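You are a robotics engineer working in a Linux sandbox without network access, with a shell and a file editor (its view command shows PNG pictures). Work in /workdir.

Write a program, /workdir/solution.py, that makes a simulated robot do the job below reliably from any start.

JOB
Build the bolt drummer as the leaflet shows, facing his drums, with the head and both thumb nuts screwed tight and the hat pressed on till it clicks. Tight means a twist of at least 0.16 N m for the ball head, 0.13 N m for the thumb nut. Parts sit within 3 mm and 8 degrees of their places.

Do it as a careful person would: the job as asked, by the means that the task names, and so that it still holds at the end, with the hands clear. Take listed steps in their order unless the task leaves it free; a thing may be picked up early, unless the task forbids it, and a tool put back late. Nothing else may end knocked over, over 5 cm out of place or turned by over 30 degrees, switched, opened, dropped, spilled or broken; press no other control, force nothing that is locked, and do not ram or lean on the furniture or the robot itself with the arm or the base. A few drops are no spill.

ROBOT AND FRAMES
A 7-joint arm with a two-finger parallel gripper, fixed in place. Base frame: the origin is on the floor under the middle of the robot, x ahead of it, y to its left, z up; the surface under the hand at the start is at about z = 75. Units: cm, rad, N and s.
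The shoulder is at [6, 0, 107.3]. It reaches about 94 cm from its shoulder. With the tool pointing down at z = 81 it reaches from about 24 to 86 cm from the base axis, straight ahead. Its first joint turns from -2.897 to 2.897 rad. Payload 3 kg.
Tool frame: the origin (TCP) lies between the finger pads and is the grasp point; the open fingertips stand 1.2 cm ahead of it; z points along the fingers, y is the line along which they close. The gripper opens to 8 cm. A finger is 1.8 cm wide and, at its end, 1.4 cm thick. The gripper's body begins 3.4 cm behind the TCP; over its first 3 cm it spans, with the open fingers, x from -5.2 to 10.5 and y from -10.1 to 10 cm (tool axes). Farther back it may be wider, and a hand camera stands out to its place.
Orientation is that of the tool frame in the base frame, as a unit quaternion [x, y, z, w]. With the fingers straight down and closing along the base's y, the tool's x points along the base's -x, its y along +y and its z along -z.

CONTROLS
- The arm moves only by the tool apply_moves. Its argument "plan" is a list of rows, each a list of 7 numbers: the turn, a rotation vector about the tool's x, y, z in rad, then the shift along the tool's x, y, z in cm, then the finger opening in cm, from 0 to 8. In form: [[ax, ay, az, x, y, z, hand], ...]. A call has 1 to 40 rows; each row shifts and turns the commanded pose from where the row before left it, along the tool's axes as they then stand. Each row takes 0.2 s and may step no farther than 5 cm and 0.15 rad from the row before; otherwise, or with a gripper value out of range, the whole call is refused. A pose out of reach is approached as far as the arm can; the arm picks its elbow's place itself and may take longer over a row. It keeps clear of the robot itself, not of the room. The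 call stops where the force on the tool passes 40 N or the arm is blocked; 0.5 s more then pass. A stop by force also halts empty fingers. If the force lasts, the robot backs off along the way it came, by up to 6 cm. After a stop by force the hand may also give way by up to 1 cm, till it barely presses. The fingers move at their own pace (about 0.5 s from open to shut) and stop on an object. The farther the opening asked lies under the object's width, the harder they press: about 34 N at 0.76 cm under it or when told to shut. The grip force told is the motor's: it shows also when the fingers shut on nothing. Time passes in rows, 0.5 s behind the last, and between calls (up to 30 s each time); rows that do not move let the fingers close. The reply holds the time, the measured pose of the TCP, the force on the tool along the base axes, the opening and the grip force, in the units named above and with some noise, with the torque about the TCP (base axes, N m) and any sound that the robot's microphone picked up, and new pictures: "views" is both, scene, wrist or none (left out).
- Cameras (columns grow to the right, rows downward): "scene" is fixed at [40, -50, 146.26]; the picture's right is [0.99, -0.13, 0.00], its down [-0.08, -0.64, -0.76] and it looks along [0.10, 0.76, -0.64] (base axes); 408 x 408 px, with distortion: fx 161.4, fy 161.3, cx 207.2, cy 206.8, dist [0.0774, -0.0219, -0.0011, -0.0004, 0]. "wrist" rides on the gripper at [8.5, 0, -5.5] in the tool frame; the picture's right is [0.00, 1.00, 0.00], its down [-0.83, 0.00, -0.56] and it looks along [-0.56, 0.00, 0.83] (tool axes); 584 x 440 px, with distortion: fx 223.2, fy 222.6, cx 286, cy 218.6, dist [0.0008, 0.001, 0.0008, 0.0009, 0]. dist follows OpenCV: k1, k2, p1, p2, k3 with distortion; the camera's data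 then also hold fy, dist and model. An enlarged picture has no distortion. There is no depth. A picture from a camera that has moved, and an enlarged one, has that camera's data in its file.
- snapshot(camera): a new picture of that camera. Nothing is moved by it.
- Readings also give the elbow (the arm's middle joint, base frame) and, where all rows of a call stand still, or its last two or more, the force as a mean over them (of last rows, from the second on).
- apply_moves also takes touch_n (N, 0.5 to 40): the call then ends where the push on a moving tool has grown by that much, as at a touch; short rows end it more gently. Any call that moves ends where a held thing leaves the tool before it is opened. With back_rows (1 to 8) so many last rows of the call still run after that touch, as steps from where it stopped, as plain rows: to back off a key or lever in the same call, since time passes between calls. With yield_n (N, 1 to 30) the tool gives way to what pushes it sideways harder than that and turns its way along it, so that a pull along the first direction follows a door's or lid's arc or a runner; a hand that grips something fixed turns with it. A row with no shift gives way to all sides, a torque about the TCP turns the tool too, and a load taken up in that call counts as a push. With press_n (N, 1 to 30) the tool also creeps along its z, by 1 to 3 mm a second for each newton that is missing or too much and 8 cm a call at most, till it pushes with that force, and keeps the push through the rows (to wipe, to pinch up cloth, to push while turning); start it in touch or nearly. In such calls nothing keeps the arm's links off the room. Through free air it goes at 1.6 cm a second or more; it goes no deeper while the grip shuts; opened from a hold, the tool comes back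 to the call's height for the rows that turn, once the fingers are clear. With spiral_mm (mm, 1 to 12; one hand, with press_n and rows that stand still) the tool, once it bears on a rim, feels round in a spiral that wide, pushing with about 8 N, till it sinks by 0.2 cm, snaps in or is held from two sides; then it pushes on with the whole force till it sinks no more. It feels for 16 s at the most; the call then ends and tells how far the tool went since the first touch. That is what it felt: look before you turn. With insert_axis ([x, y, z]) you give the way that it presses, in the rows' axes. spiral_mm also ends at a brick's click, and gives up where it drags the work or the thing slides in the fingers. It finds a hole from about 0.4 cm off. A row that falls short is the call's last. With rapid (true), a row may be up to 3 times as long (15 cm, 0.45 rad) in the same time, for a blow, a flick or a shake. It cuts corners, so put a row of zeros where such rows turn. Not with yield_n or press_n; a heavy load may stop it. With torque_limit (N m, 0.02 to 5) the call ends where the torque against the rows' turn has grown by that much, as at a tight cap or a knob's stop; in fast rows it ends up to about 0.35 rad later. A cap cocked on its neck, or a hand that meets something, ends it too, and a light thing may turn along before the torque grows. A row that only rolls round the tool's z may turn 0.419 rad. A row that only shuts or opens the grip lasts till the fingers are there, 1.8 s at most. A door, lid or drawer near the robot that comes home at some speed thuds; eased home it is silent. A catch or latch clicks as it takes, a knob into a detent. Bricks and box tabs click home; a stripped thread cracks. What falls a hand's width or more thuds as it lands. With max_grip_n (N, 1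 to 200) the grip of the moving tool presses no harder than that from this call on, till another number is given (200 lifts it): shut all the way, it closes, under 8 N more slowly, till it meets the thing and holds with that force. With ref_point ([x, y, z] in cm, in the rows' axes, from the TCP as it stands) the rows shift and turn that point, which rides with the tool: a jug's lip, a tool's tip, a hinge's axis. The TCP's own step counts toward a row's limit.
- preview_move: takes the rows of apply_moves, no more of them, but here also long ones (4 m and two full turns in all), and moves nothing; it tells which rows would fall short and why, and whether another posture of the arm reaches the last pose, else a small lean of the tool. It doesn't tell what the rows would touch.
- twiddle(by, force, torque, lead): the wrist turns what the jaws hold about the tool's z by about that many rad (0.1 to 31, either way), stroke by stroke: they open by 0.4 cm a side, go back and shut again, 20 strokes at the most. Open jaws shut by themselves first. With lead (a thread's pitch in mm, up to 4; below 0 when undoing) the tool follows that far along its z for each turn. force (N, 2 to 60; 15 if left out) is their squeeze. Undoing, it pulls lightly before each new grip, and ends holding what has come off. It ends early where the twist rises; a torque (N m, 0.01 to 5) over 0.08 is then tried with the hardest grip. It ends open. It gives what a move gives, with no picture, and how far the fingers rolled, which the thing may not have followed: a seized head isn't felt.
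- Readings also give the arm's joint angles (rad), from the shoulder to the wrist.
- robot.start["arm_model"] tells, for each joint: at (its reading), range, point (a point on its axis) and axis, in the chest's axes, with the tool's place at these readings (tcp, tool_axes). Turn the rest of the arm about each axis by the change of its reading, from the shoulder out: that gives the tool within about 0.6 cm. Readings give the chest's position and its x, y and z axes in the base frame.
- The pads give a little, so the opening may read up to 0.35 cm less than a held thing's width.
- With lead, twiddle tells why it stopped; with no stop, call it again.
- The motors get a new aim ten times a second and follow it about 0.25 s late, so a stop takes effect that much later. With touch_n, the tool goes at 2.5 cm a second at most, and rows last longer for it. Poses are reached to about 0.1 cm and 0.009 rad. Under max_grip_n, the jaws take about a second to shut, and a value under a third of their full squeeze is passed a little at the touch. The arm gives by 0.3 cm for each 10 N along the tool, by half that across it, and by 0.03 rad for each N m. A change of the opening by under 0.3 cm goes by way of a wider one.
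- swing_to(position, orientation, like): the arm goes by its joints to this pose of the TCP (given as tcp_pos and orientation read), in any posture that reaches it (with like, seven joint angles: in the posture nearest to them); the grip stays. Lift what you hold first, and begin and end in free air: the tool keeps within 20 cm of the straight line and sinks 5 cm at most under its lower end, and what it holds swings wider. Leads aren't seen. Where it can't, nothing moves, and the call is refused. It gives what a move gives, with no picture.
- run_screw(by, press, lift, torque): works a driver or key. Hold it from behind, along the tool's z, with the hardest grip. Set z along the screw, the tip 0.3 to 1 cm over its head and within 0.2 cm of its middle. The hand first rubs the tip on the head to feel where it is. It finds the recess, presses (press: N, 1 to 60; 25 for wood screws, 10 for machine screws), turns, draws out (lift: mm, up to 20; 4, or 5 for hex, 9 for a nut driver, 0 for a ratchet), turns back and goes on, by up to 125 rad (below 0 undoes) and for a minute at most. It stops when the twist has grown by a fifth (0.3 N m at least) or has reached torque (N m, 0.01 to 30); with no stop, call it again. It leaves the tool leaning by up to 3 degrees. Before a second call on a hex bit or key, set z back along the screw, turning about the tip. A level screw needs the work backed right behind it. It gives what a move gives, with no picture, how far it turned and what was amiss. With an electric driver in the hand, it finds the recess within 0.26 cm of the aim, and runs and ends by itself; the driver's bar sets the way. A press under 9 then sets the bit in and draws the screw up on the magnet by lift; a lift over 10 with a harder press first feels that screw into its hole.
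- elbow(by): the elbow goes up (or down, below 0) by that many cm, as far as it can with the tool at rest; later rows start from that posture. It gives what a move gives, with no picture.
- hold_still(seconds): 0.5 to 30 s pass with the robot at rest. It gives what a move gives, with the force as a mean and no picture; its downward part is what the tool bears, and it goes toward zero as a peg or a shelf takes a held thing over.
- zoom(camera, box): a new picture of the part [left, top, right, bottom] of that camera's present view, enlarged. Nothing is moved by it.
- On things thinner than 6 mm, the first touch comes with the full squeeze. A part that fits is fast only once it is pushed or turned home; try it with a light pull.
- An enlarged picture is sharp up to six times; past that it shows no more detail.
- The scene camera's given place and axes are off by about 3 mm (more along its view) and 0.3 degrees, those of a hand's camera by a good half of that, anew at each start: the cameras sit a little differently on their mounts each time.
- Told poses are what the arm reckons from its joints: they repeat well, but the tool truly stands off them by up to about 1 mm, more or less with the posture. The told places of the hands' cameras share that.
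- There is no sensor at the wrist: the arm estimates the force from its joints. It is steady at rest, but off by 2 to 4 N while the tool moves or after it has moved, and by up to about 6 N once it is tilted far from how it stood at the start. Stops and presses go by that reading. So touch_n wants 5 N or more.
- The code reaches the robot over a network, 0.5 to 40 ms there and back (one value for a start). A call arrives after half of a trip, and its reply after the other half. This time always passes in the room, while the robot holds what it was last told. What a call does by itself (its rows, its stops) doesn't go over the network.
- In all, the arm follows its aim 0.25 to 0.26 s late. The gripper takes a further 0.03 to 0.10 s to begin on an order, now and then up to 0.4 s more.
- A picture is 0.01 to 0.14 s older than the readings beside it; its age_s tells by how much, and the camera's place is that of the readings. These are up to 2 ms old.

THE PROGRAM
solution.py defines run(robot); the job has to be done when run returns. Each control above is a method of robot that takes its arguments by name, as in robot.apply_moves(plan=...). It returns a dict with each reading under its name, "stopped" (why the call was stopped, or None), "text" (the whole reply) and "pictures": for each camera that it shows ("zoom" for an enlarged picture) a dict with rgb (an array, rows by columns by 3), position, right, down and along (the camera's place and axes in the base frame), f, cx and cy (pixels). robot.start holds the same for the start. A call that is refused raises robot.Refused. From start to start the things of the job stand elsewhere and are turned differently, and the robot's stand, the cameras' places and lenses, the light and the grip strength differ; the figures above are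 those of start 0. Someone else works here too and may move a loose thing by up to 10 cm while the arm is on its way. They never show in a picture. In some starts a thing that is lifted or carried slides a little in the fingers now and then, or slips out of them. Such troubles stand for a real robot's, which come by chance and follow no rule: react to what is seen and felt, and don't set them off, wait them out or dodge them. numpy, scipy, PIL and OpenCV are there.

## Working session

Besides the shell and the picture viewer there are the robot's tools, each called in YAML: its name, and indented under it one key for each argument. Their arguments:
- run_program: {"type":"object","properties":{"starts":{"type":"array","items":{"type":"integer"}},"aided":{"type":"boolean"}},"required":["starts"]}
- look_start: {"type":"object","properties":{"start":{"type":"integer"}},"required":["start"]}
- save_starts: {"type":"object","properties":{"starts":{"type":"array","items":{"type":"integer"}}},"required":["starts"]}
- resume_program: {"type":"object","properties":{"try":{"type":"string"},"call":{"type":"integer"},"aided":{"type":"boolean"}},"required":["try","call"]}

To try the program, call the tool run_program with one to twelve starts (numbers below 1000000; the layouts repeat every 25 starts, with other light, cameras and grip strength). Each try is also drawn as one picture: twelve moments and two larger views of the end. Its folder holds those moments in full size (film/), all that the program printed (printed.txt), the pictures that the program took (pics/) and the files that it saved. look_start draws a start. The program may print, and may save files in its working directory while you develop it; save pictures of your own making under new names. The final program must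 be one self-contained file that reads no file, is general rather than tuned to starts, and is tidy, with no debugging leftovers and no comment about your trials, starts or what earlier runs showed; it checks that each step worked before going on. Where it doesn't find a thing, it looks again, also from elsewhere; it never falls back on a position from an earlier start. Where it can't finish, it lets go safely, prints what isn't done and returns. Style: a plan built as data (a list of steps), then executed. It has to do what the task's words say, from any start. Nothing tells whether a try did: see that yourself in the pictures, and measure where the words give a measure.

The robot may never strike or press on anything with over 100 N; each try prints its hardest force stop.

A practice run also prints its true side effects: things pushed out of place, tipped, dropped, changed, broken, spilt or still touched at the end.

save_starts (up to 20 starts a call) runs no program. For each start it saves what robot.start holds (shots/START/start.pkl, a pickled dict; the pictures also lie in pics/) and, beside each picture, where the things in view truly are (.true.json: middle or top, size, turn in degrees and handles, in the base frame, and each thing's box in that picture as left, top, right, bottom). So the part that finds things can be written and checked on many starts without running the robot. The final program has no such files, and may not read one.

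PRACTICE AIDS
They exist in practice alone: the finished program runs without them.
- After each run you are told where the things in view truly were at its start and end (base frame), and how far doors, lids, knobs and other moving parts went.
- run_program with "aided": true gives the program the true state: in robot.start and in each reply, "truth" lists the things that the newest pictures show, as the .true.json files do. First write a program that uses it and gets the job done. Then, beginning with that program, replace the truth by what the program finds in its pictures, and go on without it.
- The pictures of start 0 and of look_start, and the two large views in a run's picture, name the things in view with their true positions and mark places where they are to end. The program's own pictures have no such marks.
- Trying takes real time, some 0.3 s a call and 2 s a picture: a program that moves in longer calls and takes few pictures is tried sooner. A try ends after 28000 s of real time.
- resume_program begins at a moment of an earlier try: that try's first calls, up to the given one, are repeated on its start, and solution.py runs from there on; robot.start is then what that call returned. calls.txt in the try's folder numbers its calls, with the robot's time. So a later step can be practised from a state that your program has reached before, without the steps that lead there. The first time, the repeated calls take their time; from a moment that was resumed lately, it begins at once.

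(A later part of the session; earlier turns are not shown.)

```bash
cd /workdir; wc -l src/*.py dev/*.py
```

```text
    88 src/a_head.py
   213 src/b_shapes.py
   251 src/c_parts.py
   233 src/d_sight.py
   187 src/e_find.py
   113 src/f_reach.py
   164 src/g_arm.py
   142 src/h_bench.py
   203 src/i_plan.py
   408 src/j_build.py
    53 src/k_job.py
    61 dev/base.py
     5 dev/build.py
     6 dev/ed.py
    66 dev/exp1.py
     2 dev/exp1_c.py
    61 dev/exp2.py
    58 dev/exp3.py
    12 dev/exp4.py
    14 dev/exp5.py
    62 dev/exp6.py
    70 dev/exp7.py
    18 dev/exp8.py
    24 dev/fitarm.py
    45 dev/fitleg.py
    20 dev/io_.py
    84 dev/lib.py
    22 dev/mont.py
     6 dev/mz.py
    19 dev/pegs.py
    24 dev/pegs2.py
    11 dev/prep.py
     6 dev/prof.py
    28 dev/rob.py
     9 dev/rp.py
    21 dev/stats.py
   143 dev/survey_prog.py
    11 dev/tb2.py
    27 dev/tboard.py
    12 dev/tdiag.py
    22 dev/tfind.py
    12 dev/tik.py
    17 dev/tone.py
    21 dev/tplan.py
    11 dev/tshow.py
    23 dev/tspots.py
    14 dev/tw.py
    22 dev/x_log.py
     8 dev/x_survey.py
    39 dev/x_trace.py
  3191 total
```

```bash
cd /workdir; cat src/a_head.py src/b_shapes.py src/c_parts.py
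```

```text
"""Builds the bolt drummer. Lengths are in cm, angles in rad, poses are 4 x 4 matrices."""
from collections import Counter
from contextlib import suppress
from dataclasses import dataclass
from functools import cache, cached_property
from itertools import cycle, groupby, product
from typing import NamedTuple

import cv2
import numpy as np
from scipy.optimize import linear_sum_assignment
from scipy.spatial import ConvexHull, KDTree
from scipy.spatial.transform import Rotation

X, Y, Z = np.eye(3)
deg = np.radians


# ---------------------------------------------------------------- poses

def shift(x=0.0, y=0.0, z=0.0):
    pose = np.eye(4)
    pose[:3, 3] = x, y, z
    return pose


def turn(vector):
    """The pose that turns by a rotation vector."""
    pose = np.eye(4)
    pose[:3, :3] = cv2.Rodrigues(np.asarray(vector, float))[0]
    return pose


def frame(x, y, z, origin):
    pose = np.eye(4)
    pose[:3] = np.stack([x, y, z, origin], 1)
    return pose


def inverse(pose):
    return frame(*pose[:3, :3], -pose[:3, 3] @ pose[:3, :3])


def carry(pose, points):
    return np.asarray(points, float) @ pose[:3, :3].T + pose[:3, 3]


def placed(pose, origin):
    """The same orientation at another place."""
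    return frame(*pose[:3, :3].T, origin)


def turn_between(a, b):
    """The rotation vector from pose a to pose b, in a's axes."""
    return Rotation.from_matrix(a[:3, :3].T @ b[:3, :3]).as_rotvec()


def length(v):
    return np.sqrt(np.sum(np.square(v), axis=-1))


def unit(v):
    return v / np.maximum(length(v), 1e-9)[..., None]


def angle(a, b):
    return float(np.arccos(np.clip(unit(a) @ unit(b), -1, 1)))


def wrap(a):
    return (a + np.pi) % (2 * np.pi) - np.pi


def aligning(a, b):
    """The shortest turn that takes direction a to direction b."""
    axis = np.cross(a, b)
    if length(axis) < 1e-6:
        axis = np.cross(a, X if abs(a[0]) < 0.9 else Y)
    return turn(unit(axis) * angle(a, b))


def downward(heading, origin, lean=0.0):
    """The tool pointing down, its camera looking toward heading; lean lifts the fingers that way."""
    return shift(*origin) @ turn(Z * heading) @ turn(Y * (np.pi - lean))


def corners(x, y, z):
    return np.array([(a, b, c) for a in x for b in y for c in z], float)


# ---------------------------------------------------------------- solids
# Each solid tells the signed distance of points, its outline as seen from an eye
# (points and tangents), and points that cover its skin.

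def stroke(a, b, step):
    count = max(1, round(float(length(b - a)) / step))
    points = a + (np.arange(count)[:, None] + 0.5) / count * (b - a)
    return points, np.tile(unit(b - a), (count, 1))


def ring(centre, axis, radius, step):
    count = max(8, round(2 * np.pi * radius / step))
    u, v = (X, Y) if axis is Z else aligning(Z, axis)[:3, :2].T
    a = np.arange(count)[:, None] * 2 * np.pi / count
    return centre + radius * (np.cos(a) * u + np.sin(a) * v), np.cos(a) * v - np.sin(a) * u


def joined(curves):
    return tuple(np.concatenate(c) for c in zip(*curves))


class Lathe:
    """A turned body; its profile of (r, z) runs outward, up and inward again."""

    def __init__(self, *profile, at=np.eye(4)):
        self.a = np.array(profile, float)
        self.b = np.roll(self.a, -1, 0)
        wall = ((self.a[:, 0] > 0) | (self.b[:, 0] > 0)) & (length(self.b - self.a) > 0)
        self.a, self.b, self.at, self.back = self.a[wall], self.b[wall], at, inverse(at)

    def distance(self, points):
        p = carry(self.back, points)
        r, z = np.hypot(p[..., 0], p[..., 1]), p[..., 2]
        nearest, inside = np.inf, False
        for (r0, z0), (dr, dz) in zip(self.a, self.b - self.a):
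            u, v = r - r0, z - z0
            t = np.clip((u * dr + v * dz) / (dr * dr + dz * dz), 0, 1)
            nearest = np.minimum(nearest, (u - t * dr) ** 2 + (v - t * dz) ** 2)
            if dz:
                inside = inside ^ (((v >= 0) != (v >= dz)) & (u < v * dr / dz))
        return np.where(inside, -1, 1) * np.sqrt(nearest)

    def outline(self, eye, step):
        x, y, height = carry(self.back, eye)
        curves = [ring(Z * z, Z, r, step) for r, z in self.a if r > 0]
        for (r0, z0), (r1, z1) in zip(self.a, self.b):
            if z1 - z0 > step / 2:
                cosine = (r0 + (r1 - r0) / (z1 - z0) * (height - z0)) / max(np.hypot(x, y), 1e-6)
                for side in (-1, 1) if abs(cosine) < 1 else ():
                    a = np.arctan2(y, x) + side * np.arccos(cosine)
                    out = np.array([np.cos(a), np.sin(a), 0])
                    curves.append(stroke(r0 * out + z0 * Z, r1 * out + z1 * Z, step))
        points, tangents = joined(curves)
        return carry(self.at, points), tangents @ self.at[:3, :3].T

    def skin(self, step):
        rings = [p for a, b in zip(self.a, self.b) for p in np.linspace(a, b, 1 + int(length(b - a) / step), False)]
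        return carry(self.at, np.concatenate([ring(Z * z, Z, r, step)[0] for r, z in rings]))


class Block:
    """The convex hull of some corners."""

    def __init__(self, points):
        hull = ConvexHull(points)
        self.planes = hull.equations[np.unique(hull.equations.round(6) + 0.0, axis=0, return_index=True)[1]]
        self.faces = hull.points[hull.simplices]
        self.edges = [hull.points[np.delete(hull.simplices[i], k)]
                      for i, others in enumerate(hull.neighbors) for k, j in enumerate(others)
                      if i < j and hull.equations[i, :3] @ hull.equations[j, :3] < 0.99]

    @cached_property
    def rim(self):
        return np.unique(self.skin(1.5).round(3), axis=0)

    def distance(self, points):
        return (points @ self.planes[:, :3].T + self.planes[:, 3]).max(-1)

    def outline(self, eye, step):
        return joined([stroke(a, b, step) for a, b in self.edges])

    def skin(self, step):
        lines = [np.linspace(a, b, 2 + int(length(b - a) / step)) for a, b in self.edges]
        return np.concatenate(lines + [self.faces.mean(1)])


class Rod:
    """A rod with round ends; a ball where both ends are one."""

    def __init__(self, a, b, radius):
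        self.a, self.b, self.radius = np.array(a, float), np.array(b, float), radius

    def distance(self, points):
        d, p = self.b - self.a, points - self.a
        t = np.clip(p @ d / max(d @ d, 1e-9), 0, 1)
        return length(p - t[..., None] * d) - self.radius

    def outline(self, eye, step):
        curves, ball = [], length(self.b - self.a) < 1e-6
        for end in (self.a,) if ball else (self.a, self.b):
            sine = self.radius / length(eye - end)
            sight = unit(eye - end)
            curves.append(ring(end + sight * self.radius * sine, sight, self.radius * np.sqrt(1 - sine ** 2), step))
        for side in () if ball else (-1, 1):
            out = side * self.radius * unit(np.cross(self.b - self.a, eye - self.a))
            curves.append(stroke(self.a + out, self.b + out, step))
        return joined(curves)

    def skin(self, step):
        bands = np.linspace(-1.4, 1.4, 3 + int(3 * self.radius / step))
        ball = np.concatenate([ring(Z * self.radius * np.sin(a), Z, self.radius * np.cos(a), step)[0] for a in bands])
        spine = np.linspace(self.a, self.b, 1 + int(np.ceil(length(self.b - self.a) / step)))
        points = (spine[:, None] + ball).reshape(-1, 3)
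        return points[self.distance(points) > -0.02]


class Wire:
    """A line through some points that shows as an edge from every side."""

    def __init__(self, *points):
        self.points = np.array(points, float)

    def distance(self, points):
        return np.zeros(points.shape[:-1])

    def outline(self, eye, step):
        return joined([stroke(a, b, step) for a, b in zip(self.points, self.points[1:])])

    def skin(self, step):
        return self.points


class Shape:
    """A union of solids, less a bore."""
    SIGHT_STEPS = np.concatenate([np.arange(0.04, 0.3, 0.05), np.arange(0.3, 2, 0.13), np.arange(2, 8, 0.22)])

    def __init__(self, *solids, bore=None):
        self.solids, self.bore = solids, bore

    def distance(self, points):
        d = np.min([s.distance(points) for s in self.solids], 0)
        return np.maximum(d, -self.bore.distance(points)) if self.bore else d

    @cached_property
    def skin(self):
        return np.concatenate([s.skin(0.25) for s in self.solids])

    @cached_property
    def cloud(self):
        """A sparser skin."""
        return self.skin[np.unique(np.rint(self.skin / 0.22), axis=0, return_index=True)[1]]

    @cached_property
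    def centre(self):
        return (self.skin.min(0) + self.skin.max(0)) / 2

    @cached_property
    def radius(self):
        return float(length(self.skin - self.centre).max())

    def hides(self, points, eye, steps):
        """Which of the points lie behind this shape for that eye."""
        rays = points[:, None] + steps[:, None] * unit(eye - points)[:, None]
        return (self.distance(rays) < -0.006).any(1)

    def covers(self, points, eye):
        """Which of some points off this shape it hides from that eye."""
        sights, hidden = unit(eye - points), np.zeros(len(points), bool)
        middle = ((self.centre - points) * sights).sum(1)
        near = length(points + middle[:, None] * sights - self.centre) < self.radius
        points, sights, way = points[near], sights[near], np.maximum(middle[near] - self.radius, 0.05)
        gap = np.zeros(len(points))
        for _ in range(14):
            gap = self.distance(points + way[:, None] * sights)
            way += np.maximum(gap, 0)
        hidden[near] = gap < 0.02
        return hidden

    def outline(self, eye, step, wanted=None):
        points, tangents = joined([s.outline(eye, step) for s in self.solids + ((self.bore,) if self.bore else ())])
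        keep = length(np.cross(tangents, unit(eye - points))) > 0.2
        if wanted:
            keep &= wanted(points)
        keep[keep] = np.abs(self.distance(points[keep])) < 0.004
        keep[keep] = ~self.hides(points[keep], eye, self.SIGHT_STEPS[self.SIGHT_STEPS < 2 * self.radius])
        return points[keep], tangents[keep]


def box(x, y, z):
    return Block(corners(x, y, z))


def tube(inner, outer, height, bevel):
    return Lathe((inner, 0), (outer - bevel, 0), (outer, bevel), (outer, height - bevel),
                 (outer - bevel, height), (inner, height))


def hexagon(flats, height, phase=0.0):
    a = phase + np.arange(6) * np.pi / 3
    rim = flats / np.sqrt(3) * np.stack([np.cos(a), np.sin(a)], 1)
    return Block([(x, y, z) for x, y in rim for z in (0, height)])


def nut_bore(radius, height, bevel):
    wide = radius + bevel
    return Lathe((0, -0.1), (wide, -0.1), (wide, 0), (radius, bevel), (radius, height - bevel),
                 (wide, height), (wide, height + 0.1), (0, height + 0.1))


def both_sides(make):
    return [solid for side in (-1, 1) for solid in make(np.array([side, 1, 1]))]


# ---------------------------------------------------------------- the kit

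class Pinch(NamedTuple):
    """Where the pads may take a part."""
    middle: tuple
    way: np.ndarray  # of closing
    width: float
    cost: float = 0.0
    skew: float = 0.0  # how far the part turns as the fingers close


@dataclass(eq=False)
class Kind:
    """A kind of part. Its origin is the middle of its foot; its z runs up its bore."""
    shape: Shape
    pinches: list
    rests: list  # its directions that may point down when it lies loose
    handles: tuple = ()  # more pinches, good enough to move it to a better place
    stands: tuple = ()  # those that it may be put down with, where they are not its first two rests
    sides: int = 0  # how many turns about z look alike; 0 where it is round
    flips: bool = False  # whether it is alike either way up
    warm: bool = False  # whether it is of brass or red
    pale_top: bool = False  # whether only the colour tells its top from its copper foot

    @cached_property
    def trunk(self):
        """Points on its main body."""
        return self.shape.solids[0].skin(1)

    @cached_property
    def height(self):
        return float(self.trunk[:, 2].max())

    @cached_property
    def alike(self):
        """The turns that leave it as it was."""
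        count = self.sides or 24
        turns = [turn(Z * 2 * np.pi * i / count) for i in range(count)]
        return np.array(turns + [self.flip @ t for t in turns if self.flips])

    @cached_property
    def mouth(self):
        """The height of its bore's lower end."""
        return 0.0 if self.sides else float(self.shape.skin[np.hypot(*self.shape.skin[:, :2].T) < 0.9, 2].min())

    @cached_property
    def flip(self):
        return shift(z=self.height) @ turn(X * np.pi)

    @cache
    def postures(self, down):
        """The ways it may lie with that direction down on a level ground at height 0, its body over the origin."""
        lying = aligning(np.array(down, float), -Z)
        middle = carry(lying, Z * self.height / 2)
        lying = shift(-middle[0], -middle[1], -carry(lying, self.shape.skin)[:, 2].min()) @ lying
        repeats = self.sides if down[:2] == (0, 0) else 1 + (self.flips and down[2] == 0)
        count = int(np.ceil(min(16 * self.shape.radius, 36) / repeats)) if repeats else 1
        return [turn(Z * 2 * np.pi * i / (count * max(repeats, 1))) @ lying for i in range(count)]


UP, OVER, SIDE = (0, 0, -1), (0, 0, 1), (1, 0, 0)


def sleeve(inner, outer, height, bevel, **traits):
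    return Kind(Shape(tube(inner, outer, height, bevel)), [Pinch(Z * (height - min(0.45, height / 2)), X, 2 * outer)],
                [UP, SIDE], [Pinch(Z * height / 2, Z, height, 1)], flips=True, **traits)


def cymbal(radius):
    shape = Shape(Lathe((0.345, 0.3), (0.7, 0.3), (radius, 0), (radius, 0.15), (0.7, 0.44), (0.345, 0.46)))
    return Kind(shape, [Pinch(Z * 0.07, X, 2 * radius)], [UP, OVER], warm=True)


def leg(side):
    hip, knee, ankle = (side * np.array(p) for p in ((0.45, -0.8, 0.6), (1.4, -3.01, 0.81), (1.7, -3.33, -2.55)))
    foot = Block(side * corners((1.45, 1.98), (-4.2, -3.05), (-2.96, -2.6)))
    return [Rod(hip, knee, 0.23), Rod(knee, ankle, 0.23), foot]


def drumming_arm(side):
    shoulder, elbow, hand, butt, tip = (side * np.array(p) for p in (
        (0.88, 0, 0.62), (2.6, -0.41, -0.99), (2.4, -2.6, -0.58), (2.24, -2.18, -0.39), (3.63, -5.14, -1.58)))
    return [Rod(shoulder, elbow, 0.195), Rod(elbow, hand, 0.195), Rod(shoulder, shoulder, 0.28),
            Rod(hand, hand, 0.31), Rod(butt, tip, 0.11)]


def limb_pinches(rods):
    """Pinches across single rods."""
    return [Pinch(rod.a + share * (rod.b - rod.a), way, 2 * rod.radius, 1.5) for rod in rods for share in (0.3, 0.75)
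            for way in ring(np.zeros(3), unit(rod.b - rod.a), 1, 0.35)[0][:9]]


LEGS, ARMS = both_sides(leg), both_sides(drumming_arm)
KIT = {
    "brass sleeve": sleeve(0.345, 0.6, 2.5, 0.03, warm=True),
    "steel sleeve": sleeve(0.345, 0.6, 4.6, 0.03),
    "tall sleeve": sleeve(0.345, 0.6, 6.6, 0.03),
    "coil spring": sleeve(0.45, 0.685, 3.0, 0.07),
    "felt washer": sleeve(0.345, 0.7, 0.8, 0, warm=True),
    "wide washer": Kind(Shape(tube(0.44, 1.5, 0.25, 0)), [Pinch(Z * 0.12, X, 3.0)], [UP], flips=True),
    "small cymbal": cymbal(1.7),
    "large cymbal": cymbal(2.4),
    "thumb nut": Kind(
        Shape(Lathe((0.335, 0), (0.84, 0), (0.89, 0.15), (0.89, 0.95), (0.84, 1.1), (0.335, 1.1))),
        [Pinch(Z * 0.7, X, 1.78)], [UP, SIDE], flips=True),
    "long nut": Kind(
        Shape(hexagon(1.7, 3.0, deg(30)), bore=nut_bore(0.44, 3.0, 0.08)),
        [Pinch(Z * 2.55, X, 1.7), Pinch(Z * 2.55, Y, 1.96, 0.5), Pinch(Z * 1.5, Y, 1.96, 0.6)],
        [UP, SIDE], [Pinch(Z * 1.5, Z, 3.0, 1), *(Pinch(Z * 2.2, Y, 1.96, 2, skew) for skew in deg([-28, -14, 14, 28]))],
        sides=6, flips=True),
    "ball bearing": Kind(
        Shape(tube(0.85, 2.0, 1.2, 0.06), tube(1.2, 1.6, 1.2, 0)),
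        [Pinch(Z * 0.6, X, 4.0)], [UP, SIDE], stands=(SIDE, (1, 0, 0.13)), flips=True),
    "copper drum": Kind(
        Shape(Lathe((0, 0), (1.33, 0), (1.33, 1.4), (1.39, 1.4), (1.39, 1.6), (0, 1.6))),
        [Pinch(Z * 1.1, X, 2.78)], [UP, SIDE, OVER], pale_top=True),
    "six-sided drum": Kind(
        Shape(hexagon(2.7, 1.4, deg(30)), Lathe((0, 1), (1.31, 1), (1.31, 1.6), (0, 1.6))),
        [Pinch(Z * 0.9, X, 2.7), Pinch(Z * 0.9, Y, 3.12, 0.6)], [UP, SIDE, OVER], sides=6),
    "leg nut": Kind(
        Shape(hexagon(1.9, 1.2, deg(30)), *LEGS, bore=nut_bore(0.44, 1.2, 0.08)),
        [Pinch(Z * 0.65, X, 1.9)], [(0, 0.75, -1), UP, (0, 0.33, -1), (0, 1.1, -1), (0, -0.1, 1)],
        [Pinch((0, -3.05, 0.4), X, 3.36, 0.6), *limb_pinches(LEGS[:2] + LEGS[3:5])], stands=((0, 0.75, -1),), sides=1),
    "arm nut": Kind(
        Shape(hexagon(1.7, 1.1), *ARMS, bore=nut_bore(0.44, 1.1, 0.08)),
        [Pinch(Z * 0.6, Y, 1.7), Pinch((0, -1.2, -0.84), X, 5.55, 0.3)],
        [(0, 1.05, -1), (0, 0.11, -1), (0, 0.5, -1), (0, -0.5, 1)],
        limb_pinches(ARMS[:2] + ARMS[5:7]), stands=((0, 1.05, -1),), sides=1),
    "ball head": Kind(
        Shape(Rod((0, 0, 1.5), (0, 0, 1.5), 1.25), Lathe((0.42, 0), (0.7, 0), (0.7, 1), (0.42, 1)),
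              Lathe((0, 2), (0.72, 2), (0.72, 2.52), (0.25, 2.52), (0.25, 2.85), (0.17, 3.05), (0, 3.05)),
              bore=Lathe((0.26, 2.52), (1, 2.52), (1, 3), (0.26, 3))),
        [Pinch(Z * 1.5, X, 2.5)], [UP, (1, 0, -0.2), (1, 0, 1.1)]),
    "hat": Kind(
        Shape(Lathe((0, 0), (1.5, 0), (1.5, 0.16), (0.805, 0.16), (0.805, 1.06), (0.705, 1.16), (0, 1.16))),
        [Pinch(Z * 0.75, X, 1.61), Pinch(Z * 0.08, X, 3.0, 0.5)], [UP, (1, 0, 0.75), OVER]),
}


@dataclass(eq=False)
class Part:
    name: str
    pose: np.ndarray
    support: float = 0.0  # the share of its outline that was seen
    proof: float = 0.0  # the length of that in cm, less what chance would give

    @property
    def worth(self):
        return self.proof * self.support

    @property
    def certain(self):
        return self.support > 0.4 and self.proof > 8

    @property
    def kind(self):
        return KIT[self.name]

    @property
    def body(self):
        return self.kind.shape, self.pose

    @property
    def middle(self):
        return carry(self.pose, Z * self.kind.height / 2)


# ---------------------------------------------------------------- the work place
# All is reckoned in the frame of the blue board: from its middle, x to the right, y toward the leaflet.

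DESK, BOARD, PLATE = 75.0, 75.6, 76.6  # heights
FRONT = -21.7  # the desk's near edge
HERE = np.eye(4)


def post(x, y, radius, top):
    """A steel post with a threaded tip."""
    neck = top - 2 * radius - 0.58
    return Lathe((0, PLATE), (radius - 0.015, PLATE), (radius - 0.015, neck), (radius, neck), (radius, top - radius / 2),
                 (radius - 0.1, top), (0, top), at=shift(x, y))


def cradle(side):
    wall = [(x, 0.7 + side[0] * y, z) for x in (-1.8, 1.8)
            for y, z in ((0.66, PLATE), (0.94, PLATE), (0.94, 77.43), (0.78, 77.43), (0.66, 77.25))]
    roller = Lathe((0, -0.2), (0.3, -0.2), (0.3, 1.6), (0, 1.6), at=shift(side[0] * 1.43, 0, 76.93) @ turn(-X * deg(90)))
    pin = Lathe((0, PLATE), (0.285, PLATE), (0.285, 80.08), (0.195, 80.2), (0, 80.2), at=shift(side[0] * 4.2, 3))
    return [Block(wall), roller, pin]


def peg(x, y, radius, shoulder, top):
    """A wooden peg; a part rests on its shoulder."""
    foot = [(2.1 * radius, BOARD), (2.1 * radius, shoulder)] if shoulder > BOARD else []
    profile = (0, BOARD), *foot, (radius, shoulder), (radius, top - 0.1), (radius - 0.08, top), (0, top)
    return Shape(Lathe(*profile, at=shift(x, y)))


PLATE_BLOCK = Block(np.vstack([corners((-10, 10), (-1, 11), (BOARD, PLATE - 0.08)),
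                               corners((-9.92, 9.92), (-0.92, 10.92), (PLATE,))]))
IRONS = [post(0, 8.8, 0.4, 86.6), post(-8.21, 6.6, 0.3, 83.46), post(8.21, 6.6, 0.3, 84.49), *both_sides(cradle)]
PLINTH = Shape(PLATE_BLOCK, *IRONS)
PEGS = [(-28.5, 10, 0.38, 78.8, 79.6), (-20, 10, 0.38, BOARD, 76.4), (-14.5, 10, 0.36, BOARD, 76.2),
        (15, 10, 0.37, 76.8, 77.35), (21.5, 10, 0.38, BOARD, 76.4), (27.5, 10, 0.28, 77.0, 77.4),
        (-29, 1, 0.28, 77.0, 77.4), (-21.5, 2.5, 0.28, BOARD, 76.4), (-15, 2.5, 0.28, BOARD, 76.4),
        (27.5, 1.5, 0.38, 77.6, 78.4), (20.5, -3.5, 0.28, BOARD, 76.4), (-27, -7.5, 0.28, 77.0, 77.4),
        (-7.5, -7, 0.27, 76.4, 76.8), (9, -7, 0.28, BOARD, 76.4)]
RACK = Shape(*(box((23.7, 27.3), y, (BOARD, 76.4)) for y in ((-10.45, -10.15), (-8.85, -8.55))),
             *(box(x, (-10.2, -8.8), (BOARD, 76.25)) for x in ((23.8, 24.35), (26.65, 27.2))))
FITTINGS = [(shape, HERE) for shape in (*map(Shape, IRONS), *(peg(*p) for p in PEGS), RACK)]
GROUND = [box((-150, 58), (FRONT, 80), (60, DESK)), box((-34, 34), (-14.5, 14.5), (DESK, BOARD)), PLATE_BLOCK]
BASE = Shape(*GROUND[1:], *IRONS, *(peg(*p).solids[0] for p in PEGS))
NEIGHBOURS = [Block([(x, y, z) for x in (-5.2, 35.7) for y, z in ((15.6, DESK), (30.8, 101.5), (45, 101.5), (45, DESK))]),
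              box((-42, -5), (22, 37), (DESK, 78.5)),  # the leaflet, then the keyboard,
              box((36, 54), (8.7, 31), (DESK, 77.7)),  # the scale and what stands behind them
              box((-150, 60), (37, 80), (DESK, 130))]


def ground_under(points, margin=0.0):
    x, y = np.abs(points[..., 0]) - margin, points[..., 1]
    on_plate, on_board = (x < 10) & (np.abs(y - 5) < 6 + margin), (x < 34) & (np.abs(y) < 14.5 + margin)
    return np.where(on_plate, PLATE, np.where(on_board, BOARD, DESK))


# ---------------------------------------------------------------- the hand, in the tool's frame

def pad_edges(opening):
    """The edges of the finger pads that the wrist camera sees."""
    lines = [[(0.9, 0.953, 0.7), (0.9, 0.949, -0.6)], [(0.9, 1.35, -0.706), (0.9, 1.0, -0.706)],
             [(0.8, 0.811, -0.712), (-0.8, 0.811, -0.712)], [(-0.86, 0.75, -0.671), (-0.86, 0.1, -0.671)],
             [(0.765, 0.1, 0.96), (0.765, 1.3, 0.96)]]
    return Shape(*[Wire(*(line + Y * opening / 2) * (1, side, 1)) for line in lines for side in (-1, 1)])


@cache
def fingers(opening):
    finger = np.vstack([corners((-0.9, 0.9), (0, 1.4), (1.2,)), corners((-0.92, 0.92), (0, 1.5), (-0.7,)),
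                        corners((-1.1, 1.1), (0.3, 2.8), (-3.4,))])
    return Shape(*[Block((finger + Y * opening / 2) * (1, side, 1)) for side in (-1, 1)])


def slab(half_width, *profile):
    return Block([(x, y, z) for x, z in profile for y in (-half_width, half_width)])


HAND = [slab(10.2, *((side * x, z) for side in (-1, 1) for x, z in ((1.7, -3.4), (2.2, -5), (2.7, -11)))),
        slab(1.7, (-5.3, -4.4), (-2, -4.4), (-2, -11), (-5.3, -11)),
        slab(2.3, (9.4, -4.8), (7.4, -6.2), (9.1, -8.5), (11, -7.2)),
        slab(2.3, (2, -9), (7.6, -6.4), (9.1, -8.5), (2, -12)),
        Block(np.vstack([ring(Z * z, Z, 5.2, 4)[0] for z in (-11, -27)]))]
```

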